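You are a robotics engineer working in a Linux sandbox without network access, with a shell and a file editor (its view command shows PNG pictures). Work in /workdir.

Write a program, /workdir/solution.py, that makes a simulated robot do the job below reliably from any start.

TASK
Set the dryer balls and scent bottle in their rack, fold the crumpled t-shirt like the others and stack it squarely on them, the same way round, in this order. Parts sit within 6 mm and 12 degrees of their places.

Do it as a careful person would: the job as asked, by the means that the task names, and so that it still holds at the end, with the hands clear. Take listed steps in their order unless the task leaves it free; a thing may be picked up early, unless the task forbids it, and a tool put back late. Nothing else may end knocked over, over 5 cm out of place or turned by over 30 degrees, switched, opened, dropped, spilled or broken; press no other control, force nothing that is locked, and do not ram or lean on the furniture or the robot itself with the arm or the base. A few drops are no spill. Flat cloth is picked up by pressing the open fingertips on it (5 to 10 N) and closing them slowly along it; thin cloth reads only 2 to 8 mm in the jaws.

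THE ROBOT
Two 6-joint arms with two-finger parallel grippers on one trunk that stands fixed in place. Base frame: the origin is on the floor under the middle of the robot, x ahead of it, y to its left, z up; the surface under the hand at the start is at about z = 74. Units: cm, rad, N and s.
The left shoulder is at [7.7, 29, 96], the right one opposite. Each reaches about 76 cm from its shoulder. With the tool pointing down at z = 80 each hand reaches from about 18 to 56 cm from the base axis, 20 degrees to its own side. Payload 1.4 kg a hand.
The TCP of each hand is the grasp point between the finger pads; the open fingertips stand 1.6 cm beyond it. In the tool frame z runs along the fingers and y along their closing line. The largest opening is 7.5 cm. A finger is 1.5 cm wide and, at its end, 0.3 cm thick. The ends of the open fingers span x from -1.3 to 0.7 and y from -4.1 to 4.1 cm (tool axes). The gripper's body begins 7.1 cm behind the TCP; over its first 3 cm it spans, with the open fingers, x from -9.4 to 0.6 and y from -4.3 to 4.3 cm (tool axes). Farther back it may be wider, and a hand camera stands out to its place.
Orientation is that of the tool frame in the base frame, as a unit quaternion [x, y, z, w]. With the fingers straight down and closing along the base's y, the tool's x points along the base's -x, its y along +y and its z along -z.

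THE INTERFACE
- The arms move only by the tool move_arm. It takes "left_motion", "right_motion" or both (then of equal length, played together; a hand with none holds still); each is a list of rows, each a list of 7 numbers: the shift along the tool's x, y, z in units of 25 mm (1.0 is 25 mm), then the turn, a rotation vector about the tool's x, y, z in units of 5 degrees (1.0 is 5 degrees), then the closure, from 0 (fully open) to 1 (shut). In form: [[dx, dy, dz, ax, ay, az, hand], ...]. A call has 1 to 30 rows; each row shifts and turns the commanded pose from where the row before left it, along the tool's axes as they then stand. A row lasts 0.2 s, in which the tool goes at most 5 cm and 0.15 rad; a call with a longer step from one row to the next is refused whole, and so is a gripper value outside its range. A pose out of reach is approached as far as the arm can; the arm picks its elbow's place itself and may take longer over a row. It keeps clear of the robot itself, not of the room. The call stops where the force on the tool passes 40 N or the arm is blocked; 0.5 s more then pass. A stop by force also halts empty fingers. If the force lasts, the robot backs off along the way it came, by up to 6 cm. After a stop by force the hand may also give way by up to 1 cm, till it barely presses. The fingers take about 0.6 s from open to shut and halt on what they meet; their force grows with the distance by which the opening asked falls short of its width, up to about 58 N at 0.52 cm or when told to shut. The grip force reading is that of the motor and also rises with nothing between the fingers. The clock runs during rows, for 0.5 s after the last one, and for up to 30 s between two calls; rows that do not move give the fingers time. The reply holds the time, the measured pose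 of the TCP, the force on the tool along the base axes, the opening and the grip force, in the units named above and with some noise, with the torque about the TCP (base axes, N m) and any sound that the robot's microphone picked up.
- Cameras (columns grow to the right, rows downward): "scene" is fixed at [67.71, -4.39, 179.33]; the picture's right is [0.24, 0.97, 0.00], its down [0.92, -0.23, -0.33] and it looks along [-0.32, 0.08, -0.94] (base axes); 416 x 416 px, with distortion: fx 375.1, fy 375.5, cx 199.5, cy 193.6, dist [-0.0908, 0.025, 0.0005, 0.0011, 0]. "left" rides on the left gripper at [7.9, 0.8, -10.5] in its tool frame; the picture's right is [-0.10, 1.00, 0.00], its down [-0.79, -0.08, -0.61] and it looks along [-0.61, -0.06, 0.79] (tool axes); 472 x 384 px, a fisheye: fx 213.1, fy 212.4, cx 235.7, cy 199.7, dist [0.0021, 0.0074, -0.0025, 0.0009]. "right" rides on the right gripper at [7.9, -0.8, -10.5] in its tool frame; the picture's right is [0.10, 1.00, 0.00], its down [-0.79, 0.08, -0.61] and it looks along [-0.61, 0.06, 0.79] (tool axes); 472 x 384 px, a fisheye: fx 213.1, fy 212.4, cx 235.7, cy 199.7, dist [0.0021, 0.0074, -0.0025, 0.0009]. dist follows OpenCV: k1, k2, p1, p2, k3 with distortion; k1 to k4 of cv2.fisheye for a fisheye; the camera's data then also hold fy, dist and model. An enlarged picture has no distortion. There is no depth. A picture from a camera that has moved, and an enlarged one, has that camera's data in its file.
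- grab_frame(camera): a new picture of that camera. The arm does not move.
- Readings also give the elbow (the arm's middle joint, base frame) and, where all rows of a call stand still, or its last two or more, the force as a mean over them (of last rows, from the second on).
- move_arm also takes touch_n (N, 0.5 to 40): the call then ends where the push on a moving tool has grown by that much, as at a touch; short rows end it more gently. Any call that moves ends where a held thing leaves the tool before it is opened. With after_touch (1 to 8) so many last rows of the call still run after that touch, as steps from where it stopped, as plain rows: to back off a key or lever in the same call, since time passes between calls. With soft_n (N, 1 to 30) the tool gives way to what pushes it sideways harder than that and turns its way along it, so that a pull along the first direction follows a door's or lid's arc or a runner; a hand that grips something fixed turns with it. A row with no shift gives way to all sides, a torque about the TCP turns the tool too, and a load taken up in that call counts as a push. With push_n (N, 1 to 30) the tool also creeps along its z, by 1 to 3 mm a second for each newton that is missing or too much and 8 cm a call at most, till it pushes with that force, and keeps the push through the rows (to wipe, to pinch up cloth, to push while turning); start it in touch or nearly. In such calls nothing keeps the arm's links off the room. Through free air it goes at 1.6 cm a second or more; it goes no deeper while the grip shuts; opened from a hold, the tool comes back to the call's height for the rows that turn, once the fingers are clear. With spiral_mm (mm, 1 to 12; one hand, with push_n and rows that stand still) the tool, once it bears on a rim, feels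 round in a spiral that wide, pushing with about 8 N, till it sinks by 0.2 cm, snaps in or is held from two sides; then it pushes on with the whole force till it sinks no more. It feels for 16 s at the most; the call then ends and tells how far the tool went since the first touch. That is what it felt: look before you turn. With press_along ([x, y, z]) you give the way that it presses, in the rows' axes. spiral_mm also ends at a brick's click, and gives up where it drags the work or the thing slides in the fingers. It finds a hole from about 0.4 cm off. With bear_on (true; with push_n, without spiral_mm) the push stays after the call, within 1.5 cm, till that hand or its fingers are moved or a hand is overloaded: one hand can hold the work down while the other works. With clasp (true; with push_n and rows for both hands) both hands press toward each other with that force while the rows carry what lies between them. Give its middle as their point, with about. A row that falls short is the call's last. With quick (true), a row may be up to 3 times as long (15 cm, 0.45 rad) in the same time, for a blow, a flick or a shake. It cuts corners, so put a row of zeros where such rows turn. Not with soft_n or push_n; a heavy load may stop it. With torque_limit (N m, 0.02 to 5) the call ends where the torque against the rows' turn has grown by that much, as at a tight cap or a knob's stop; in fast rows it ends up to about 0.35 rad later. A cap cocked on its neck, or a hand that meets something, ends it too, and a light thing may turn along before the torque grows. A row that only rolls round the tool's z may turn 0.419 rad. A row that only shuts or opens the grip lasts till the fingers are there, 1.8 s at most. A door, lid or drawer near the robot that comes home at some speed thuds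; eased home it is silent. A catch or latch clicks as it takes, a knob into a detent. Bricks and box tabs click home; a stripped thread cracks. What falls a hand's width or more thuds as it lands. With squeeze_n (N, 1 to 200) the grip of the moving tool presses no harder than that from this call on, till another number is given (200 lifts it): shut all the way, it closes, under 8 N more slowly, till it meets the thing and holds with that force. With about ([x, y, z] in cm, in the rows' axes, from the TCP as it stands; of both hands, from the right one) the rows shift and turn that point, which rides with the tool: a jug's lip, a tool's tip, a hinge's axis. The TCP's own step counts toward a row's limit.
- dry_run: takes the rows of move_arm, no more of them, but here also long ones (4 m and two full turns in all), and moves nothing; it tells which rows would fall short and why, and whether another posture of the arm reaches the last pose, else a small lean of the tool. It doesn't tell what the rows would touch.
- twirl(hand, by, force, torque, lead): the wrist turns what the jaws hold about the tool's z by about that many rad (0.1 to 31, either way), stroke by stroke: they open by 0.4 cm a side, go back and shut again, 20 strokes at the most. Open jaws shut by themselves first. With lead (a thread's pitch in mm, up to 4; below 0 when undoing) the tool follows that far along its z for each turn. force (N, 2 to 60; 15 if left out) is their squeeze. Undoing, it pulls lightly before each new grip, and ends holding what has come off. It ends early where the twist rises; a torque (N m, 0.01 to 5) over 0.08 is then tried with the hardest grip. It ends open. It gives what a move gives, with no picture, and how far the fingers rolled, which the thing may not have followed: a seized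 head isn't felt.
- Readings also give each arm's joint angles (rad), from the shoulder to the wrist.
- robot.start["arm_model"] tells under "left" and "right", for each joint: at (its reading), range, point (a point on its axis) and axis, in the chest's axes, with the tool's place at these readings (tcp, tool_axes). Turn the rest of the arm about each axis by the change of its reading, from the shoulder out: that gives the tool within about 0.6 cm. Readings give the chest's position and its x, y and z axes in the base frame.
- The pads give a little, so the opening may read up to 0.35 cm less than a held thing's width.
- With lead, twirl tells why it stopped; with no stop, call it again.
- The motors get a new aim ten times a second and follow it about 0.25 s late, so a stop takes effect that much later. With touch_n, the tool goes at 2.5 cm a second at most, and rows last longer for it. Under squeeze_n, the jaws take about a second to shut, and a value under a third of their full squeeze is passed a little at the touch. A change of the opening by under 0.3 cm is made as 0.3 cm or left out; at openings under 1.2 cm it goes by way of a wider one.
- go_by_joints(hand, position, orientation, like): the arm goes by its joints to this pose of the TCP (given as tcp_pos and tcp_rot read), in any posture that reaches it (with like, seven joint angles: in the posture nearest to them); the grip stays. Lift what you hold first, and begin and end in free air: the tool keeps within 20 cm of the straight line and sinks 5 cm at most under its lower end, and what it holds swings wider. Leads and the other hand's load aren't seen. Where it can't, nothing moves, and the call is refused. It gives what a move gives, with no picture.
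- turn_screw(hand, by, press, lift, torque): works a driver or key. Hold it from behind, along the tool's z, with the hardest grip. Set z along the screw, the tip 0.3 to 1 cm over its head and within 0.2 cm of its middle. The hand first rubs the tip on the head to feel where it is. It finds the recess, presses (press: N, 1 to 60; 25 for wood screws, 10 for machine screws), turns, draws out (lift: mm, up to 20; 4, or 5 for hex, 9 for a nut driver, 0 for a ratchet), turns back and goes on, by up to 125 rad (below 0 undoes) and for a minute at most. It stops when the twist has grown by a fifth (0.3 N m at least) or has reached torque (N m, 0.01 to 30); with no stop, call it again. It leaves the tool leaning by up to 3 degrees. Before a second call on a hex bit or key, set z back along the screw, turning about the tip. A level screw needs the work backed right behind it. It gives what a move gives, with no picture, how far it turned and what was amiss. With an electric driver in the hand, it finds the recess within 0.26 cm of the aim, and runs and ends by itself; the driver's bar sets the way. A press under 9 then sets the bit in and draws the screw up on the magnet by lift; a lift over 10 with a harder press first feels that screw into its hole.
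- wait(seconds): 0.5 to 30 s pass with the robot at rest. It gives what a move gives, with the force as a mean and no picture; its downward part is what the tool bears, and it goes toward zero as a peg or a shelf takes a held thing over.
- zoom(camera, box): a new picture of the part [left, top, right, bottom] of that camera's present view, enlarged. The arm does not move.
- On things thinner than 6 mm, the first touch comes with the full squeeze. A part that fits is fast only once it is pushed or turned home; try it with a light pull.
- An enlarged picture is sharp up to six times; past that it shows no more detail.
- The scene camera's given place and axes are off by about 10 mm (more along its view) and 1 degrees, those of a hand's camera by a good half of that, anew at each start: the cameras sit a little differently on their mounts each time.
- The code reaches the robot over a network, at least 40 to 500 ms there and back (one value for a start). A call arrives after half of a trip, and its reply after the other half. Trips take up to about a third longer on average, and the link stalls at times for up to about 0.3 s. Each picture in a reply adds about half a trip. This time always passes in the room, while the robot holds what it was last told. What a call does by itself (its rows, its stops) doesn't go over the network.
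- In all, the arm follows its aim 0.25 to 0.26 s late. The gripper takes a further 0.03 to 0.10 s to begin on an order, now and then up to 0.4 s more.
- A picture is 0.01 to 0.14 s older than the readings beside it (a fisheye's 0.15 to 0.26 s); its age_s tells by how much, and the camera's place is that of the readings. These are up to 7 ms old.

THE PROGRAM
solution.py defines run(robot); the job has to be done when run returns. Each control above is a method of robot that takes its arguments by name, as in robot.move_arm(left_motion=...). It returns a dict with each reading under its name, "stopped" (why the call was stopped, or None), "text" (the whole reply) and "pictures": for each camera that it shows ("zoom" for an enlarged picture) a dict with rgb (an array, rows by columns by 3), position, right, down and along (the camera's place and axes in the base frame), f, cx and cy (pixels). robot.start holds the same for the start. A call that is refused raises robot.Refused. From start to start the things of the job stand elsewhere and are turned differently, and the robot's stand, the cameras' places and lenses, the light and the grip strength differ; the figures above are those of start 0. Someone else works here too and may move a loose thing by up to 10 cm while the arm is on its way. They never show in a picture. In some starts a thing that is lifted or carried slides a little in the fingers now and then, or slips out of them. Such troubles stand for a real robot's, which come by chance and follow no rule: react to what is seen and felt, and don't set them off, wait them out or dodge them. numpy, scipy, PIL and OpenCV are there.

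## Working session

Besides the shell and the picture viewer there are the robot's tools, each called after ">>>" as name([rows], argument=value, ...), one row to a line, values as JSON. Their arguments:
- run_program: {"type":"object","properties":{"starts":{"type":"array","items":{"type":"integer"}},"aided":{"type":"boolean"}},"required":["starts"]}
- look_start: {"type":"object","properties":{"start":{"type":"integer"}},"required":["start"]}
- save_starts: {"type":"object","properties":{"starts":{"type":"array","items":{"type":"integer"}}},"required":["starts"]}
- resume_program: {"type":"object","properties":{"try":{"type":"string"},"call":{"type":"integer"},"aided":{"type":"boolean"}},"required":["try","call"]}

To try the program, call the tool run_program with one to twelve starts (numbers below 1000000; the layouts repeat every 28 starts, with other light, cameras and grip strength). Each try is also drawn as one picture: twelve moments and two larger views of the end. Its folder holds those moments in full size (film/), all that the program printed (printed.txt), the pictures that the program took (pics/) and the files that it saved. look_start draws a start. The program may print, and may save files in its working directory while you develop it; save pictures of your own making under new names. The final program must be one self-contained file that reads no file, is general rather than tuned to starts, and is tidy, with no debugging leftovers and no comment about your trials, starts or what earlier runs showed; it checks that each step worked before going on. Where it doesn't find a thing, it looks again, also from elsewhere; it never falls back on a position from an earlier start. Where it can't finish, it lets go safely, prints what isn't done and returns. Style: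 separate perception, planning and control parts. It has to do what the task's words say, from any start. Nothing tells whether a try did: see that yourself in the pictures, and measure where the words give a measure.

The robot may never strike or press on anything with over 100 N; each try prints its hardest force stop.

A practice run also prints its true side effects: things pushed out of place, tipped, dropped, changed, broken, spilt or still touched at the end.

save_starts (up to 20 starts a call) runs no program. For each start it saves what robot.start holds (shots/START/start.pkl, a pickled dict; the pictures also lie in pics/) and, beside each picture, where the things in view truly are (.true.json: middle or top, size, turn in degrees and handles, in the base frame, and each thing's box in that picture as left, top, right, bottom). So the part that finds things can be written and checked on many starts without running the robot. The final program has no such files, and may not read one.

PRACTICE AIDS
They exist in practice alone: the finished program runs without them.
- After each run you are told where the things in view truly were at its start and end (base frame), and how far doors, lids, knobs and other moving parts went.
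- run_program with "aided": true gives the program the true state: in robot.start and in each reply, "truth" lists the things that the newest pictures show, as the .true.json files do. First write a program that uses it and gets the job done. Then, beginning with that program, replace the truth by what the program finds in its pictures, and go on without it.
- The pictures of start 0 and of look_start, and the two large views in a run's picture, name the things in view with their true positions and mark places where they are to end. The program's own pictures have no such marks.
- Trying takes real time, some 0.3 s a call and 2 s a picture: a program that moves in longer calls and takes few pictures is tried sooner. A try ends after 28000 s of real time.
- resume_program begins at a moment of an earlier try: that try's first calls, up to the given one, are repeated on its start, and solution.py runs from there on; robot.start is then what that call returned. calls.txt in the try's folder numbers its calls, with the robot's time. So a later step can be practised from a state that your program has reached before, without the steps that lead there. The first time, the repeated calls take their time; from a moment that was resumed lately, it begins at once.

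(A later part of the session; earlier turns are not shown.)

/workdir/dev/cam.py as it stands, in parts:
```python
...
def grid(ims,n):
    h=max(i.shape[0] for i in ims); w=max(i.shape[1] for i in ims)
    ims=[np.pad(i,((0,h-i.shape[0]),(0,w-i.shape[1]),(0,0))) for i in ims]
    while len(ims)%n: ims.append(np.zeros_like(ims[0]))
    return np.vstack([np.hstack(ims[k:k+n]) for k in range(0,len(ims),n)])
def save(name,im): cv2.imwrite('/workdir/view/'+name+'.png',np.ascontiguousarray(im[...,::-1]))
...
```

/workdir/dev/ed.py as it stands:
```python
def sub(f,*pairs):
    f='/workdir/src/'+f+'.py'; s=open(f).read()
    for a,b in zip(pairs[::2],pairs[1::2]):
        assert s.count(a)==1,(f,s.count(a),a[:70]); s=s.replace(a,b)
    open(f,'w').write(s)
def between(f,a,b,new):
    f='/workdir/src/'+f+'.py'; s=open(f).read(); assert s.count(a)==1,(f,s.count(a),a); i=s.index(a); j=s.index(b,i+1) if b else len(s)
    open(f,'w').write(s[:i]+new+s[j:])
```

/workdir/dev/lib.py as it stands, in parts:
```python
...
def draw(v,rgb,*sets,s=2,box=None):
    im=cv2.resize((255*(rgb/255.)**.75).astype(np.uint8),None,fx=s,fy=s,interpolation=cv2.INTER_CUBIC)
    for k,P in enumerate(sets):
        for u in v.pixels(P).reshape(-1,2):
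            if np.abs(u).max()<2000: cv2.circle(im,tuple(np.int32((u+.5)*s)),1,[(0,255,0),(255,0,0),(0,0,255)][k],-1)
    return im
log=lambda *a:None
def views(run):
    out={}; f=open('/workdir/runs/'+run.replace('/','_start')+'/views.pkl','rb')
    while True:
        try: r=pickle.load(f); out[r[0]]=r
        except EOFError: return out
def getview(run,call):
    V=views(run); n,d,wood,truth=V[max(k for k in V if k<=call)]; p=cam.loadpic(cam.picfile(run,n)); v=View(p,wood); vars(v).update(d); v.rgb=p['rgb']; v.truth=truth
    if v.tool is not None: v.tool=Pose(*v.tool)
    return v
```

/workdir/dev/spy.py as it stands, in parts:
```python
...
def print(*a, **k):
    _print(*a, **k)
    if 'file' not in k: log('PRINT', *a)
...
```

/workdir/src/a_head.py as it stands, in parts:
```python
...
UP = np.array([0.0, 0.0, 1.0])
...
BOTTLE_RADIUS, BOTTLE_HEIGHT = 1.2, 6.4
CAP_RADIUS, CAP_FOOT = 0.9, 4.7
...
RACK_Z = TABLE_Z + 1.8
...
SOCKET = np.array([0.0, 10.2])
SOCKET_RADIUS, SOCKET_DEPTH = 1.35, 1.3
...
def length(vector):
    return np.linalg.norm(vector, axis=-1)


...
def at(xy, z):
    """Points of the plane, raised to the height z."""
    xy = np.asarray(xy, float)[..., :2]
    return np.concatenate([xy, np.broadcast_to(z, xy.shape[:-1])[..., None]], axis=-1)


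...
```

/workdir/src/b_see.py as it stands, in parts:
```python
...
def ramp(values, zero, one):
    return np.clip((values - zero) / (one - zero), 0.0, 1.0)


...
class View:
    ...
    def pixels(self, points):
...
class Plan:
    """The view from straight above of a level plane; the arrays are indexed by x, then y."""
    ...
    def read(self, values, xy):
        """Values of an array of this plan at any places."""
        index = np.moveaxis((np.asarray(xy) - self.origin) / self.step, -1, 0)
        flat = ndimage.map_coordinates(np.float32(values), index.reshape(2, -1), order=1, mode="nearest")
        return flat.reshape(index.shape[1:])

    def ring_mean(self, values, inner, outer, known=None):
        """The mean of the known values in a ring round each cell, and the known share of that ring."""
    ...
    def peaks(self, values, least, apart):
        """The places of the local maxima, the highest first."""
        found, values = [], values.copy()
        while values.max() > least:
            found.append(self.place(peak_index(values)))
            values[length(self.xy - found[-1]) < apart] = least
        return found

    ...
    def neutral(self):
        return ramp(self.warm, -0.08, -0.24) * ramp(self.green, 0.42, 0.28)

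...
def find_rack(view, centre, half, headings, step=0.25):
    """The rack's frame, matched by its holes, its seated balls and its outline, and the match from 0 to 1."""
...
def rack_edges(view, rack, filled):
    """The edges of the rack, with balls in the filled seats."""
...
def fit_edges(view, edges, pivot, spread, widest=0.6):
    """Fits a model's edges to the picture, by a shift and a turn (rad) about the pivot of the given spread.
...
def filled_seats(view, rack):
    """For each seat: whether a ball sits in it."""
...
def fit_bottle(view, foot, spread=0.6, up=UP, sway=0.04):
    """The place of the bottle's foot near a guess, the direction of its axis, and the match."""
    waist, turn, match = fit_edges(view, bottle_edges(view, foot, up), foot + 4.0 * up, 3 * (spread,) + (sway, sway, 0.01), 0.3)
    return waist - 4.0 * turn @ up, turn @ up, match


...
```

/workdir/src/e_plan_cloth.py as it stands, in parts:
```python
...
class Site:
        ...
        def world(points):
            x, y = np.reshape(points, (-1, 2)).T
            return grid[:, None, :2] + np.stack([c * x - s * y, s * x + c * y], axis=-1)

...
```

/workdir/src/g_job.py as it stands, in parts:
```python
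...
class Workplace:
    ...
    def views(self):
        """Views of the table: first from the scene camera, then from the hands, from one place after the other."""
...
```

```bash
cd /workdir/dev && head -36 ../runs/049_start11/log.txt | sed -E 's/array\(//g; s/ +/ /g' | cut -c1-150; sed -n '160,198p;398,481p' ../src/g_job.py
```

```text
 6 5.3 rack [61. 17.6] 246.0 0.41721346974372864
 8 11.1 rack close [61.7 17.5 74.3] 0.87 scene [60.8 17.5 76. ] true-seen [-0.7 -0.2 0.6]
 19 16.5 bottle candidates [(1.1, [22.0, -1.0]), (0.55, [80.0, 42.0])]
 19 16.5 survey [ 20. 81. -74.8 47.8] balls 6 [0 0 0 0 0 0] [21.9 -1.1 74. ]
 21 25.2 bottle right [21.9 -1.1 74. ] tilt -24 score 0.7 seen [-1. 0.9 0.2] 0.93 true-seen [ 1.1 -0.4 3. ]
 35 52.0 bottle left [30. 4. 74.] tilt 36 score 0.8 seen [ 1.3 1.6 -1.3] 0.95 true-seen [-0.1 -2. 4.5]
 41 63.3 socket tilt 50 score 0.4 foot [ 1.7 -0. 3.4]
 43 64.2 way [-1.9 1. -6.3] slid [ 0.6 -0.1 0.9] up [-0.2 0.1 1. ] 0.90 0.93 TRUE middle-socket [ 0.5 -0.4 6.3] tilt 12
 45 66.5 way [-0.3 0.1 -2.7] slid [ 0.5 -0. 0.9] up [-0.3 0.1 1. ] 0.92 0.93 TRUE middle-socket [-0.7 0.3 2.5] tilt 12
 50 72.5 down [ 0.5 -0.1 0.1] [3.5, -2.0, 1.9]
 53 76.4 swept 3 [-0.2 0. -0.9] [7.8, -2.8, -0.7]
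 54 76.4 way [ 0.2 -0.1 0.1] slid [ 0.2 -0. 0.7] up [0.1 0. 1. ] 0.67 0.93 TRUE middle-socket [-0.9 0.4 -0.8] tilt 16
 59 82.2 socket: top [-0.8 0. 4.6] [-0.4 0.1 0.9] 0.72 0.88 TRUE middle-socket [-0.9 0.3 -1.1] tilt 18
 61 87.0 ball left [29.8 -8.2] tilt 0 score 1.6 seen [0.7 3.4 0.6] 0.97 0 true-seen [-0.5 -2.7 -0.6]
 61 87.0 PRINT Racking a ball: the ball is not where it was.
 64 93.0 survey [ 20. 81. -74.8 47.8] balls 6 [0 0 0 0 0 0] [71.1 13.6 74.5]
 66 98.1 ball left [39.9 10.8] tilt 0 score 1.6 seen [-0.5 1.9 0.3] 0.94 1 true-seen [ 0.4 -1.7 -0.3]
 68 100.0 again [-3.9 -3.4 0.6] 0.96
 73 110.2 PRINT Racking a ball: nothing is held: the left hand reads 0.09 cm.
 78 117.5 survey [ 20. 81. -74.8 47.8] balls 6 [0 0 0 0 0 0] [71.1 13.6 74.5]
 80 123.1 ball left [38.8 5.8] tilt 0 score 1.6 seen [-0.3 2.2 0.4] 0.95 1 true-seen [ 0.2 -1.9 -0.5]
 90 137.9 seat 4 tilt 36 score 0.6 err [-0.1 0. 0.9] vs plan [ 0.6 -0.3 -2. ]
 95 144.9 ball left [31.9 14.1] tilt 0 score 1.6 seen [2.1 0.2 0.9] 0.92 1 true-seen [-1.9 0.1 -0.9]
 98 147.8 again [-2.1 1.7 -0.3] 0.95
107 161.9 seat 5 tilt 48 score 0.1 err [0.1 0. 1. ] vs plan [ 0. 0.4 -1.5]
112 169.3 ball left [41.3 -3.3] tilt 4 score 1.5 seen [-0.1 2.4 0.5] 0.96 1 true-seen [-0.1 -1.8 -0.6]
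122 183.6 seat 2 tilt 20 score 0.9 err [-0.4 0.2 -0. ] vs plan [ 0.1 -0.2 -1.2]
127 190.2 ball left [53.9 -1. ] tilt 24 score 1.1 seen [-0.6 1.9 -0.1] 0.99 1 true-seen [ 0. -1.5 0.1]
129 192.1 again [ 0.9 -0.6 0.3] 0.87
137 204.7 seat 3 tilt 24 score 0.3 err [ 0. -0. 1.1] vs plan [ 0.3 -0.1 -1.1]
142 211.5 ball left [29.8 -8.1] tilt 0 score 1.5 seen [1.1 3.1 0.4] 0.90 1 true-seen [-0.9 -2.4 -0.4]
153 227.8 seat 0 tilt 8 score 1.3 err [ 0.1 -0.1 0.6] vs plan [-0.3 0.1 -0.7]
159 239.3 ball right [ 43. -28.] tilt 0 score 0.7 seen [-0.4 1. 0.6] 0.97 1 true-seen [-0.1 0.2 -0.6]
172 264.3 ball left [30 4] tilt 0 score 1.6 seen [1.1 1.9 0.3] 0.98 1 true-seen [-0.3 -2.4 -0.3]
182 278.8 seat 1 tilt 0 score 0.4 err [ 0.4 -0.1 1.7] vs plan [-1.4 0.6 -1.4]
188 286.9 survey [ 20. 81. -74.8 47.8] balls 0 [1 1 1 1 1 1] [71.1 13.6 74.5]
class Racking:
    """Sets the balls and the bottle in the rack."""

    def __init__(self, place):
        self.place, self.arms, self.eyes = place, place.arms, place.eyes
        self.tilts, self.residuals, self.failed = {}, [], []
        self.held_foot, self.held_up, self.bottle_on_rack = None, None, False

    def run(self):
        """Gives what is left undone."""
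        place, failures = self.place, {"ball": 0, "bottle": 0}
        for _ in range(14):
            place.look_at_rack()
            place.look_for_balls()
            if not self.bottle_on_rack and failures["bottle"] < 5:
                place.look_for_bottle()
            log('survey', np.array(place.table), 'balls', len(place.balls), place.filled * 1, place.bottle)  #D
            steps = [("ball", seat, SEATS[seat]) for seat in np.flatnonzero(~place.filled)] * (failures["ball"] < 9)
            steps += [("bottle", None, SOCKET)] * (place.bottle is not None and not place.bottle_seated and failures["bottle"] < 5)
            steps = [step for step in steps if place.balls or step[0] == "bottle"]
            if not steps:
                break
            steps.sort(key=lambda step: (failures[step[0]] // 2, step[0] == "ball", -stretch("left", place.rack.world(step[2]))))
            for kind, seat, _ in steps:
                try:
                    if kind == "bottle":
                        self.seat_bottle()
                    elif place.balls:
                        self.seat_ball(seat)
                except Trouble as trouble:
                    print(f"Racking a {kind}: {trouble}.")
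                    failures[kind] += 1
                    self.put_down_all()
                    break
        if self.residuals:
            self.eyes.offset[:2] += np.median(self.residuals, axis=0)
        empty = int((~place.filled).sum())
        return [f"{empty} of the balls not in the rack"] * (empty > 0) + ["the bottle not in the rack"] * (not place.bottle_seated)

    def seat_bottle(self):
        """Takes the bottle to its socket, by way of a better spot on the table if the hand would have to lean much."""
        place, arms = self.place, self.arms
        socket, obstacles = at(place.rack.world(SOCKET), RACK_Z - SOCKET_DEPTH), place.obstacles(place.bottle)
        direct = bottle_grips("left", place.bottle, socket, obstacles, self.failed, BOTTLE_SLANT)
        alone = best_grip("left", socket + BOTTLE_WAIST * UP, BOTTLE_HOLD, 4.0, obstacles, np.add(TILTS, BOTTLE_SLANT))
        if alone is None:
            raise Trouble("the bottle's socket is out of reach")
        if direct is None or direct[0] < alone.score - 0.1:
            relays = []
            for spot in at(relay_spots(place.table, obstacles)[::5], TABLE_Z):
                onward = bottle_grips("left", spot, socket, obstacles, self.failed, BOTTLE_SLANT)
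                for hand in SIDE:
                    there = bottle_grips(hand, place.bottle, spot, obstacles, self.failed)
                    if there and onward:
                        relays.append((min(there[0], onward[0]), hand, there, onward, spot))
                if relays and max(relays, key=first)[0] > alone.score - 0.1:
                    break
            if relays and (direct is None or max(relays, key=first)[0] > direct[0] + 0.2):
                _, hand, (_, take, put), direct, spot = max(relays, key=first)
                self.take_bottle(hand, take)
                self.set_down(hand, put.pose)
                place.bottle = spot
        if direct is None:
            raise Trouble("the bottle is out of reach")
        self.take_bottle("left", direct[1])
        arms.travel({"left": raised(direct[2].pose, SOCKET_DEPTH + 4.0)})
        log('   socket tilt', direct[2].tilt, 'score %.1f' % direct[2].score, 'foot', self.held_foot)  #D
        self.insert_bottle()
        for _ in range(3):
            self.let_go("left")
            foot, up = self.inspect_socket()
            if place.bottle_seated or not self.bottle_on_rack:
                break
            self.grasp_bottle("left", foot, up, (0.0,))
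            self.right_bottle(self.way_to_socket()[1])
        else:
            self.insert_bottle()
            self.let_go("left")
            self.inspect_socket()
        if not place.bottle_seated:
            raise Trouble("the bottle does not stand in its socket")

    def inspect_socket(self):
        """Tells from above whether the bottle stands right in its socket, wrong, or not there. Gives its foot and axis."""
        place = self.place
        view, hole, turn = self.sight_hole("left", SOCKET)
        fits = [fit_bottle(view, hole - depth * turn[:, 2], spread, turn[:, 2], sway)
                for depth, spread, sway in ((SOCKET_DEPTH, 0.15, 0.05), (0.8, 0.4, 0.2))]
        foot, up, match = fits[int(last(fits[1]) > last(fits[0]) + 0.12)]
        top = (foot + BOTTLE_HEIGHT * up - hole) @ turn
        log('   socket: top', top, up @ turn, '%.2f %.2f' % (fits[0][2], fits[1][2]), tb())  #D
        self.bottle_on_rack = match > 0.55
        place.bottle_seated = self.bottle_on_rack and length(top[:2]) < 1.1 and top[2] < BOTTLE_HEIGHT - 0.5
        place.bottle = at(place.rack.world(SOCKET), RACK_Z - SOCKET_DEPTH) if self.bottle_on_rack else None
        return foot, up

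    def insert_bottle(self):
        """Dips the low edge of the slanted bottle into the socket and draws it down the wall, which centres it."""
        arms, back = self.arms, self.camera_side()
        for aside in (0.0, 0.0, 0.3, -0.3):
            arms.shift({"left": max(0.0, RACK_Z + BOTTLE_WAIST + 4.0 - arms.aim["left"].pos[2]) * UP})
            way, up = self.way_to_socket(in_air=True)
            arms.move({"left": [shifted(self.slanted(up, BOTTLE_SLANT), way + 2.6 * UP - 0.8 * back)]}, 1.5)
            mouth = self.way_to_socket(in_air=True)[0] + arms.pose("left").pos
            arms.settle({"left": mouth + 1.1 * UP - 0.5 * back + aside * np.cross(UP, back)}, 0.15, 4, (1, 1, 0.6))
            arms.shift({"left": (mouth[2] - 0.9 - arms.pose("left").pos[2]) * UP}, 0.5)
            touch = arms.pose("left").pos[2]
            log('   down', arms.pose("left").pos - mouth, arms.reading['left_ft_force'])  #D
            for _ in range(6):
                moved = arms.pose("left").pos - mouth
                if touch - arms.pose("left").pos[2] > 0.65 or moved[2] < -1.5 or moved @ back > 0.7:
                    break
                arms.shift({"left": 0.7 * back - 0.45 * UP * (arms.load("left") < 7.0)}, 0.35)
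            log('   swept', _, arms.pose("left").pos - mouth, arms.reading['left_ft_force'])  #D
            way, up = self.way_to_socket()
            height = arms.pose("left").pos[2]
            if np.average((way[2], mouth[2] - height, touch - height + 0.3), weights=(1, 1, 2)) > 0.65:
                self.right_bottle(up)
                return
        arms.shift({"left": 5.0 * UP})
        raise Trouble("the bottle does not go into its socket")
```

```bash
cd /workdir && for f in runs/04[0-9]*/log.txt; do grep "socket: top" $f | sed -E "s/.*socket: top//; s/ +/ /g; s/TRUE middle-socket/T/; s|^|$(echo $f | cut -c6-18 | cut -d/ -f1)|"; done | sort -u -k2 | awk '{print $NF, $0}' | sort -n | cut -d' ' -f2- | tail -42; sed -n '347,397p' src/g_job.py
```

```text
042_start11 [-0.1 0.1 5.2] [-0.1 0. 1. ] 0.48 0.53 T [-0.1 0.2 -1.3] tilt 0
042_start11 [-0.3 0.2 5.1] [-0.3 0.1 0.9] 0.77 0.91 T [-0.1 0.2 -1.3] tilt 0
042_start14 [0.1 0.4 5.2] [-0.1 0. 1. ] 0.82 0.84 T [ 0.3 0.2 -1.3] tilt 0
042_start14 [0.6 0.3 6.3] [0.1 0.1 1. ] 0.58 0.72 T [ 0.3 0.2 -1.3] tilt 0
042_start20 [ 0.1 -0. 5.1] [ 0. -0. 1.] 0.93 0.93 T [-0.1 -0. -1.3] tilt 0
042_start20 [-0. 0.1 5.1] [-0. 0. 1.] 0.89 0.91 T [-0.1 -0. -1.3] tilt 0
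043_start10 [ 0. -0.1 5.2] [-0.1 0. 1. ] 0.92 0.97 T [-0.1 0.1 -1.3] tilt 0
043_start14 [0. 0.4 5.1] [-0. 0.1 1. ] 0.84 0.85 T [ 0.3 0. -1.3] tilt 0
043_start21 [-0. 0. 5.5] [-0.2 -0. 1. ] 0.89 0.95 T [-0. -0.1 -1.3] tilt 0
043_start25 [0.1 0. 5.5] [-0.1 -0. 1. ] 0.97 0.98 T [ 0. -0.2 -1.3] tilt 0
043_start4 [ 0.1 -0.2 5.2] [-0.1 0. 1. ] 0.94 0.95 T [ 0.1 -0.1 -1.3] tilt 0
045_start0 [0.1 0. 5.2] [-0. 0. 1.] 0.90 0.94 T [ 0.2 -0.1 -1.3] tilt 0
045_start14 [0.2 0.7 5.1] [0. 0.1 1. ] 0.84 0.86 T [ 0.2 0. -1.3] tilt 0
048_start0 [0.1 0.1 5.2] [-0. 0. 1.] 0.89 0.91 T [ 0.2 -0.1 -1.3] tilt 0
048_start14 [0.1 0.4 5.1] [-0. 0.1 1. ] 0.85 0.86 T [ 0.3 0. -1.3] tilt 0
048_start20 [ 0.1 -0. 5.1] [-0. 0. 1.] 0.91 0.94 T [-0.1 -0.1 -1.3] tilt 0
048_start4 [-0.5 0.5 4.9] [-0.1 0.1 1. ] 0.91 0.94 T [ 0. -0.2 -1.3] tilt 0
048_start6 [0.2 0.1 5.2] [-0. 0. 1.] 0.92 0.92 T [-0.1 0.2 -1.3] tilt 0
049_start0 [ 0.1 -0. 5.2] [-0. 0. 1.] 0.91 0.92 T [ 0.2 -0.1 -1.3] tilt 0
049_start14 [0.2 0.4 5.1] [-0. 0. 1.] 0.85 0.85 T [ 0.3 0.1 -1.3] tilt 0
049_start2 [-0.1 0. 5.7] [-0.1 0. 1. ] 0.84 0.98 T [ 0. -0.1 -1.3] tilt 0
049_start20 [ 0. -0.1 5.1] [-0. -0. 1.] 0.90 0.96 T [-0.2 -0. -1.3] tilt 0
049_start3 [0.1 0.1 5.3] [-0.1 0. 1. ] 0.95 0.97 T [-0.2 0.1 -1.3] tilt 0
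049_start4 [-0.8 -0. 4.6] [-0.2 0.1 1. ] 0.83 0.92 T [ 0. -0.2 -1.3] tilt 0
049_start6 [0.2 0.1 5.2] [0. 0. 1.] 0.88 0.94 T [-0.1 0.2 -1.3] tilt 0
043_start11 [0.1 0.1 5.3] [-0. 0. 1.] 0.69 0.79 T [-0.4 0.3 -1.2] tilt 7
048_start11 [-0.7 0.1 5.3] [-0.5 0.1 0.9] 0.68 0.86 T [-0.6 0.1 -1.2] tilt 9
049_start11 [-0.8 0. 4.6] [-0.4 0.1 0.9] 0.72 0.88 T [-0.9 0.3 -1.1] tilt 18
042_start14 [0.2 1.7 6.2] [0. 0.3 1. ] 0.54 0.80 T [ 0.5 1. -1. ] tilt 25
042_start14 [0.4 1.8 5.5] [0. 0.3 1. ] 0.70 0.85 T [ 0.5 1. -1. ] tilt 25
    def grasp_bottle(self, hand, foot, up, heights):
        """Comes down on the bottle by these heights over the grip, looking at it from each, and shuts."""
        arms = self.arms
        self.place.bottle, self.bottle_on_rack, arms.closure[hand] = None, False, 0.2
        for height in heights:
            target = foot + BOTTLE_WAIST * up + height * UP - arms.pose(hand).rot @ BOTTLE_HOLD
            arms.shift({hand: target - arms.pose(hand).pos}, 2.0)
            arms.settle({hand: target}, 0.35, 2)
            foot, up, match = fit_bottle(self.eyes.hand(hand), foot, 0.5, up)
            if match < .8: log('   again', foot + (0, 0, BOTTLE_WAIST + height) - arms.pose(hand).rot @ BOTTLE_HOLD - arms.pose(hand).pos, '%.2f' % match)  #D
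            if match < 0.6:
                raise Trouble("the bottle has gone")
        tool = arms.pose(hand)
        arms.shut([hand], BOTTLE_FORCE)
        self.check_hold(hand, 2 * BOTTLE_RADIUS - 0.1)
        self.held_foot, self.held_up = (foot - tool.pos) @ tool.rot * (1, 0, 1), up @ tool.rot * (1, 0, 1)
        self.held_up /= length(self.held_up)

    def way_to_socket(self, in_air=False):
        """The true way from the held bottle's foot to the socket's mouth, and the bottle's axis; it may have slid."""
        self.check_hold("left", 2 * BOTTLE_RADIUS - 0.1)
        view, hole, turn = self.sight_hole("left", SOCKET)
        tool = view.tool
        foot, up = tool.pos + tool.rot @ self.held_foot, tool.rot @ self.held_up
        fits = [fit_bottle(view, foot, spread, up, sway) for spread, sway in ((0.3, 0.04), (0.6, 0.15))]
        slid = last(fits[1]) > last(fits[0]) + 0.1
        if last(fits[int(slid)]) > 0.6:
            foot, up, _ = fits[int(slid)]
        log('   way', (hole - foot) @ turn, 'slid', (foot - view.tool.pos) @ view.tool.rot - self.held_foot, 'up', up @ turn, '%.2f %.2f' % (fits[0][2], fits[1][2]), tb())  #D
        if in_air and slid:
            self.held_foot, self.held_up = (foot - tool.pos) @ tool.rot, up @ tool.rot
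        return (hole - foot) @ turn, up @ turn

    def camera_side(self):
        return -at(unit(yaw_and_lean(self.arms.aim["left"].rot)[0]), 0.0)

    def slanted(self, up, slant):
        """The hand's pose that turns the held bottle about its foot, till it leans to the camera by the angle slant."""
        aim, back = self.arms.aim["left"], self.camera_side()
        turn = turn_about(np.cross(UP, back) * np.clip(math.radians(slant) - math.asin(up @ back), -0.4, 0.4))
        foot = aim.pos + aim.rot @ self.held_foot
        return Pose(foot + turn @ (aim.pos - foot), turn @ aim.rot)

    def right_bottle(self, up):
        """Sets the bottle upright in its socket, pressing it down."""
        arms, back = self.arms, self.camera_side()
        slack = (arms.aim["left"].pos - arms.pose("left").pos) @ back
        pose = shifted(self.slanted(up, 0), -0.6 * slack * back - 0.8 * UP * (arms.load("left") < 8.0))
        nearer = (shifted(pose, way * back) for way in (0.0, 0.7, 1.4, 2.0))
        arms.move({"left": [next((other for other in nearer if reachable("left", other, 0.03)), pose)]}, 1.0)
```

```bash
cd /workdir/dev && sed -n '/^def fit_bottle/,/^def [a-z]*_[a-z]*(/p' ../src/b_see.py | head -40; sed -n '/^def fit_rack/,/^def /p' ../src/b_see.py | head -20; sed -n '229,257p' ../src/g_job.py; cat > t24.py <<'EOF'
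from lib import *
ims=[]
for run in [f'048/{s}' for s in (0,4,6,11,14,20)]+[f'049/{s}' for s in (0,2,3,4,6,11,14,20)]+['043/11']:
    L=open('/workdir/runs/'+run.replace('/','_start')+'/log.txt').read().splitlines()
    n=[int(l.split()[0]) for l in L if 'survey' in l][-1]; V=views(run)
    for k in range(n,n-6,-1):
        if k in V:
            v=getview(run,k); R=[t for t in v.truth if 'rack' in t['name']]
            if R and v.f>500: break
    B=[t for t in v.truth if 'bottle' in t['name']][0]; R=R[0]
    rack,_=find_rack(v,np.array(R['centre'][:2]),6.,np.arange(0,360,1.5)); fs=filled_seats(v,rack)
    hole,turn,m=fit_edges(v,rack_edges(v,rack,fs),at(rack.world(SOCKET),RACK_Z),(0.8,0.8,.3,0.003,0.003,0.03),0.3)
    foot,up,mb=fit_bottle(v,hole-SOCKET_DEPTH*UP,.15,UP,.2)
    print(run,k,int(v.f),'%.2f %.2f'%(m,mb),foot+6.4*up-hole,'%.0f'%np.degrees(np.arccos(up[2])),'true',B['tilt'])
    u=v.pixels(hole).astype(int); im=draw(v,v.rgb,np.array([foot,foot+6.4*up,hole]),s=3); c=np.pad(im,((150,150),(150,150),(0,0)))[u[1]*3+50:u[1]*3+250,u[0]*3+50:u[0]*3+250].copy(); cv2.putText(c,run,(3,14),0,.5,(255,255,0)); ims.append(c)
cam.save('a',cam.grid(ims,8))
EOF
python t24.py
```

```text
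def fit_bottle(view, foot, spread=0.6, up=UP, sway=0.04):
    """The place of the bottle's foot near a guess, the direction of its axis, and the match."""
    waist, turn, match = fit_edges(view, bottle_edges(view, foot, up), foot + 4.0 * up, 3 * (spread,) + (sway, sway, 0.01), 0.3)
    return waist - 4.0 * turn @ up, turn @ up, match


def fit_ball(view, centre):
def fit_rack(view, rack, filled, spot):
    """Where the view shows a spot on the rack's top, the turn that levels the view, and the match."""
    return fit_edges(view, rack_edges(view, rack, filled), at(rack.world(spot), RACK_Z), (1.2, 1.2, 0.9, 0.06, 0.06, 0.06))


    def let_go(self, hand):
        self.arms.set_opening([hand], self.arms.opening(hand) + 0.7)
        self.arms.set_opening([hand], min(self.arms.opening(hand) + 1.2, 6.4))
        self.arms.shift({hand: (0, 0, HOVER)})
        self.arms.closure[hand] = 0.0

    def check_hold(self, hand, width):
        if abs(self.arms.opening(hand) - width) > 0.6:
            raise Trouble(f"nothing is held: the {hand} hand reads {self.arms.opening(hand)} cm")

    def sight_hole(self, hand, spot):
        """The hand's view, where it shows a hole of the rack, and the turn that levels it. Follows a rack that has moved."""
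        for last_look in (False, True):
            view = self.eyes.hand(hand)
            free = view.screens
            view.screens = free + [(view.tool.pos, view.opening / 2 + 0.6)]
            hole, turn, match = fit_rack(view, self.place.rack, self.place.filled, spot)
            view.screens = free
            if match < .6: log('   rack match %.2f' % match)  #D
            if match > (0.4 if last_look else 0.5):
                return view, hole, turn
            if not last_look:
                pose, before = self.arms.aim[hand], self.place.rack.world(spot)
                self.place.look_at_rack()
                self.arms.travel({hand: shifted(raised(pose, 1.5), at(self.place.rack.world(spot) - before, 0.0))})
        raise Trouble("the rack is not seen from the hand")

    # The balls
Traceback (most recent call last):
  File "/workdir/dev/t24.py", line 9, in <module>
    if R and v.f>500: break
             ^^^
AttributeError: 'View' object has no attribute 'f'
```

View /workdir/view/a.png

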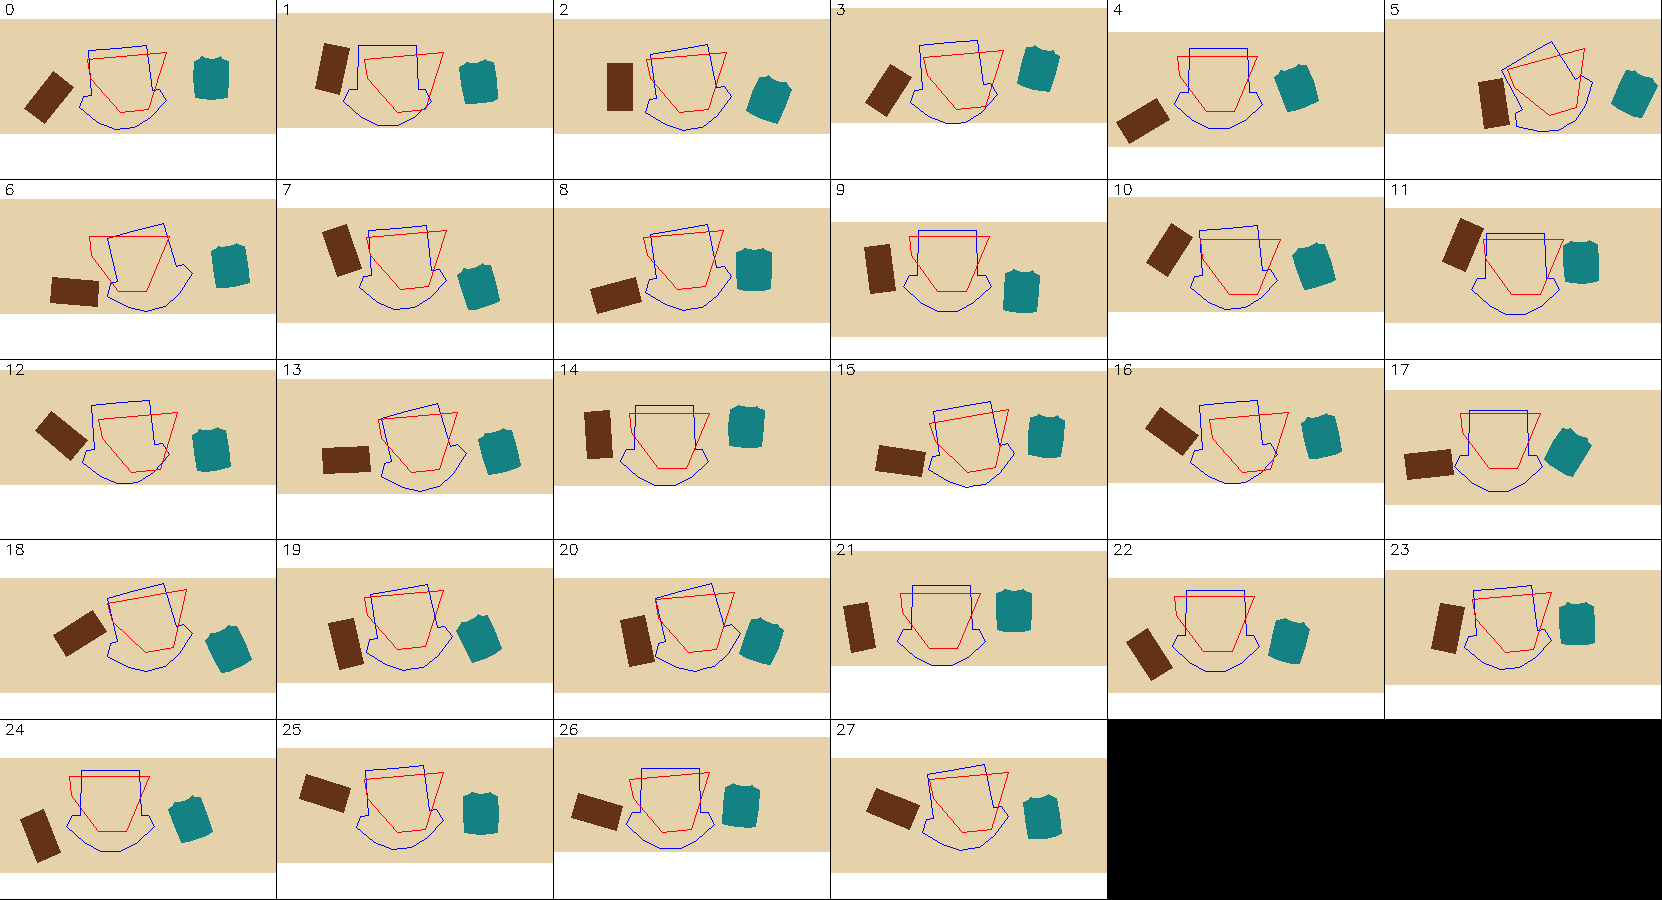

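```bash
cd /workdir/dev && sed -i "s/if R and v.f>500: break/if R and 'zoom' in cam.picfile(run.replace('\/','_start'),k): break/; s/k,int(v.f),/k,/; s/+\['043\/11'\]//" t24.py && python t24.py
```

```text
048/0 151 0.58 0.90 [ 0.1  -0.25  5.08] 7 true 0
048/4 177 0.63 0.86 [-0.05  0.04  5.1 ] 2 true 0
048/6 182 0.62 0.68 [-0.13 -0.12  5.27] 1 true 0
048/11 169 0.51 0.68 [-0.99  0.57  4.85] 24 true 0
048/14 162 0.63 0.77 [0.29 0.14 5.17] 4 true 0
048/20 163 0.55 0.65 [0.05 0.23 5.1 ] 0 true 0
049/0 147 0.60 0.88 [ 0.24 -0.23  5.07] 8 true 0
049/2 162 0.68 0.73 [-0.09 -0.1   5.11] 2 true 0
049/3 177 0.63 0.61 [1.26 0.05 4.83] 24 true 0
049/4 175 0.62 0.86 [-0.11  0.04  5.08] 2 true 0
049/6 191 0.61 0.65 [-0.14 -0.04  5.09] 4 true 0
049/11 187 0.53 0.65 [-0.16  0.26  5.07] 12 true 17
049/14 162 0.64 0.75 [0.32 0.   5.12] 6 true 0
049/20 167 0.53 0.69 [-0.11 -0.02  5.12] 6 true 0
```

View /workdir/view/a.png

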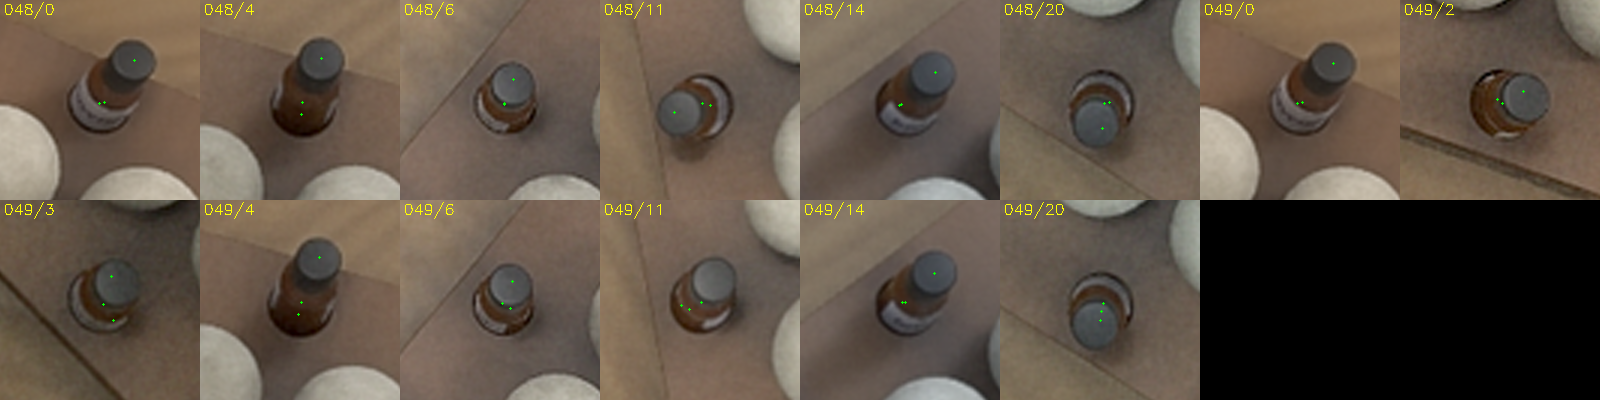

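```bash
cd /workdir && sed -n '/^def bottle_edges/,/^def fit_bottle/p' src/b_see.py; sed -n '/^class Plan/,/^def /p' src/b_see.py | head -90
```

```text
def bottle_edges(view, foot, up=UP):
    """The outline of a bottle whose axis runs along up."""
    side = np.cross(up, foot - view.position)
    axes = np.array([np.cross(side, up), side]) / length(side)
    edges = [circle_edge(foot + BOTTLE_HEIGHT * up, CAP_RADIUS, range(-90, 91, 15), GREYER, axes),
             circle_edge(foot + CAP_FOOT * up, CAP_RADIUS, range(130, 231, 25), UNLIKE, axes),
             circle_edge(foot, BOTTLE_RADIUS, range(120, 241, 15), UNLIKE, axes)]
    for side in (axes[1], -axes[1]):
        edges.append(edge(foot + CAP_RADIUS * side + np.outer((5.0, 5.5, 6.0), up), up, side, GREYER))
        edges.append(edge(foot + BOTTLE_RADIUS * side + np.outer(np.linspace(0.3, 3.5, 7), up), up, side, UNLIKE))
    return np.concatenate(edges)


def fit_edges(view, edges, pivot, spread, widest=0.6):
    """Fits a model's edges to the picture, by a shift and a turn (rad) about the pivot of the given spread.

    Gives where the pivot truly is, the turn as a matrix, and the match from 0 to 1."""
    points, tangents, outward, cues = np.moveaxis(edges, 1, 0)
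    normals = np.cross(tangents, points - view.position)
    normals *= (np.sign((normals * outward).sum(axis=1)) / length(normals))[:, None]
    random = np.random.default_rng(0)
    best, scatter = np.zeros(6), np.diag(np.square(spread))
    for count, gap in zip((2500, 2000) + 6 * (700,), np.geomspace(widest, 0.14, 8)):
        seen = view.sees(pivot + best[:3] + (points - pivot) @ turn_about(best[3:]).T)
        if seen.sum() < 8:
            return pivot, np.eye(3), 0.0
        tries = random.multivariate_normal(best, scatter, count)
        turns = Rotation.from_rotvec(tries[:, 3:]).as_matrix().transpose(0, 2, 1)
        inner, outer = (view.tone_at(pivot + tries[:, None, :3] + (points + side * normals - pivot)[seen] @ turns)
                        for side in (-gap, gap))
        contrast = np.where(cues[seen].any(axis=1), ((outer - inner) * cues[seen]).sum(axis=2),
                            3.0 * length(outer - inner))
        before_cloth = 4.0 * np.minimum(outer[..., 2] - inner[..., 2], 2 * (outer[..., 2] - 0.3)) * (inner[..., 2] < 0.3)
        match = np.tanh(np.where(before_cloth > 0, np.maximum(before_cloth, contrast), contrast)).mean(axis=1)
        order = np.argsort(0.006 * ((tries / spread) ** 2).sum(axis=1) - match)
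        elite = tries[order[:30]]
        best, scatter = elite[:10].mean(axis=0), 1.6 * np.cov(elite.T)
    return pivot + best[:3], turn_about(best[3:]), float(match[order[0]])


def filled_seats(view, rack):
    """For each seat: whether a ball sits in it."""
    plan = Plan(view, rack.origin, 16.0, SEATED_BALL_Z, 0.3)
    seats = at(rack.world(SEATS), SEATED_BALL_Z)
    filled = plan.read(plan.ring_mean(plan.white(), 0.0, 1.6)[0], seats[:, :2]) > 0.6
    for index in np.flatnonzero(filled):
        ray, _, good = outline_ball(view, seats[index])
        filled[index] = good < 0.4 or length(view.onto(ray, SEATED_BALL_Z) - seats[index]) < 1.2
    return filled


def bottle_map(view, centre, half, floor, step):
    """A plan, and how much each of its cells looks like the place of an upright bottle standing at floor."""
    top = Plan(view, centre, half, floor + BOTTLE_HEIGHT, step)
    grey = top.neutral() * ramp(top.light, 0.25, -0.05)
    cap, share = top.ring_mean(grey, 0.0, CAP_RADIUS)
    cap -= top.ring_mean(grey, CAP_RADIUS + 0.1, CAP_RADIUS + 1.0)[0]
    body = 0.0
    for height in (0.6, 4.0):
        plan = Plan(view, centre, half, floor + height, step)
        around = cv2.medianBlur(np.uint8(np.clip(plan.light * 60 + 150, 0, 255)), int(4.5 / step) * 2 + 1)
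        odd = np.maximum.reduce([ramp((around - 150.0) / 60 - plan.light, 0.08, 0.3), plan.neutral(),
                                 ramp(plan.green, -0.05, -0.14)]) * (1 - plan.teal())
        body += plan.ring_mean(odd, 0.0, BOTTLE_RADIUS)[0]
        body -= plan.ring_mean(odd, BOTTLE_RADIUS + 0.1, BOTTLE_RADIUS + 1.0)[0]
    return top, np.sqrt(np.maximum(cap, 0) * np.maximum(body / 2, 0)) * (share > 0.7)


def find_bottle(view, centre, half, allowed=lambda xy: True, floor=TABLE_Z):
    """The likely places of the upright bottle's foot, the best first, each with its match from 0 to 1."""
    plan, likeness = bottle_map(view, centre, half, floor, 0.15 if np.max(half) < 15 else 0.25)
    places = plan.peaks(likeness * allowed(plan.xy), 0.15, 3.0)[:6]
    return [(at(place, floor), float(plan.read(likeness, place))) for place in places]


def fit_bottle(view, foot, spread=0.6, up=UP, sway=0.04):
class Plan:
    """The view from straight above of a level plane; the arrays are indexed by x, then y."""

    def __init__(self, view, centre, half, z, step):
        count = np.ceil(np.broadcast_to(half, 2) / step).astype(int)
        self.step, self.origin = step, np.asarray(centre, float)[:2] - count * step
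        self.xy = self.place(np.moveaxis(np.indices(2 * count + 1), 0, -1))
        self.seen = view.sees(at(self.xy, z))
        self.light, self.warm, self.green = np.moveaxis(view.tone_at(at(self.xy, z)), -1, 0)

    def place(self, index):
        return self.origin + np.asarray(index) * self.step

    def read(self, values, xy):
        """Values of an array of this plan at any places."""
        index = np.moveaxis((np.asarray(xy) - self.origin) / self.step, -1, 0)
        flat = ndimage.map_coordinates(np.float32(values), index.reshape(2, -1), order=1, mode="nearest")
        return flat.reshape(index.shape[1:])

    def ring_mean(self, values, inner, outer, known=None):
        """The mean of the known values in a ring round each cell, and the known share of that ring."""
        reach = int(outer / self.step) + 1
        radius = self.step * np.hypot(*np.mgrid[-reach:reach + 1, -reach:reach + 1])
        kernel = ramp(radius, outer + self.step / 2, outer - self.step / 2)
        if inner > 0:
            kernel *= ramp(radius, inner - self.step / 2, inner + self.step / 2)
        kernel = np.float32(kernel / kernel.sum())
        known = np.float32(self.seen if known is None else known)
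        share = cv2.filter2D(known, -1, kernel, borderType=cv2.BORDER_CONSTANT)
        total = cv2.filter2D(np.float32(values) * known, -1, kernel, borderType=cv2.BORDER_CONSTANT)
        return total / np.maximum(share, 1e-3), share

    def peaks(self, values, least, apart):
        """The places of the local maxima, the highest first."""
        found, values = [], values.copy()
        while values.max() > least:
            found.append(self.place(peak_index(values)))
            values[length(self.xy - found[-1]) < apart] = least
        return found

    def teal(self):
        return ramp(self.green, 0.24, 0.48)

    def yellow(self):
        return ramp(self.warm, 0.3, 0.6) * ramp(self.light, -0.8, -0.55) * ramp(self.green, -0.1, 0.0)

    def neutral(self):
        return ramp(self.warm, -0.08, -0.24) * ramp(self.green, 0.42, 0.28)

    def white(self):
        return self.neutral() * ramp(self.light, -0.45, -0.05)

    def wooden(self):
        return ramp(np.abs(self.warm), 0.3, 0.15) * ramp(np.abs(self.green), 0.2, 0.1) * ramp(self.light, -0.6, -0.35)


def wood_tone(view):
```

```bash
cd /workdir/dev && python - <<'EOF'
from ed import *
sub('b_see','''def bottle_map(view, centre, half, floor, step):
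    """A plan, and how much each of its cells looks like the place of an upright bottle standing at floor."""
    top = Plan(view, centre, half, floor + BOTTLE_HEIGHT, step)
    grey = top.neutral() * ramp(top.light, 0.25, -0.05)
    cap, share = top.ring_mean(grey, 0.0, CAP_RADIUS)
    cap -= top.ring_mean(grey, CAP_RADIUS + 0.1, CAP_RADIUS + 1.0)[0]
''','''def cap_map(plan):
    """How much each cell looks like the middle of the bottle's cap."""
    grey = plan.neutral() * ramp(plan.light, 0.25, -0.05)
    cap, share = plan.ring_mean(grey, 0.0, CAP_RADIUS)
    return np.maximum(cap - plan.ring_mean(grey, CAP_RADIUS + 0.1, CAP_RADIUS + 1.0)[0], 0.0) * (share > 0.7)


def cap_offset(view, rack, filled):
    """How far the cap of the bottle in the rack lies beside the socket's axis, seen from high above, or None."""
    hole = fit_edges(view, rack_edges(view, rack, filled), at(rack.world(SOCKET), RACK_Z),
                     (0.8, 0.8, 0.3, 0.003, 0.003, 0.03), 0.3)[0]
    plan = Plan(view, hole, 4.0, hole[2] - SOCKET_DEPTH + (CAP_FOOT + BOTTLE_HEIGHT) / 2, 0.1)
    caps = plan.peaks(cap_map(plan) * (length(plan.xy - hole[:2]) < 3.0), 0.25, 3.0)
    log('   cap', cap_map(plan).max())  #D
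    return caps[0] - hole[:2] if caps else None


def bottle_map(view, centre, half, floor, step):
    """A plan, and how much each of its cells looks like the place of an upright bottle standing at floor."""
    top = Plan(view, centre, half, floor + BOTTLE_HEIGHT, step)
''','np.sqrt(np.maximum(cap, 0) * np.maximum(body / 2, 0)) * (share > 0.7)','np.sqrt(cap_map(top) * np.maximum(body / 2, 0))')
s=open('t24.py').read(); s=s[:s.index('    hole,turn')]+"    log=lambda *a:print(*a,end=' '); print(run,cap_offset(v,rack,fs),'true',B['tilt'])\n"; open('t24.py','w').write(s)
EOF
python t24.py
```

```text
048/0 [-0.1  0. ] true 0
048/4 [0.  0.2] true 0
048/6 [-0.3 -0.1] true 0
048/11 [0.5 0. ] true 0
048/14 [0.1 0.4] true 0
048/20 [0.4 0. ] true 0
049/0 [0.1 0. ] true 0
049/2 [0.  0.2] true 0
049/3 [-0.4  0.1] true 0
049/4 [-0.1  0.2] true 0
049/6 [-0.3 -0.1] true 0
049/11 [-1.4 -0.2] true 17
049/14 [0.2 0.4] true 0
049/20 [0.5 0.1] true 0
```

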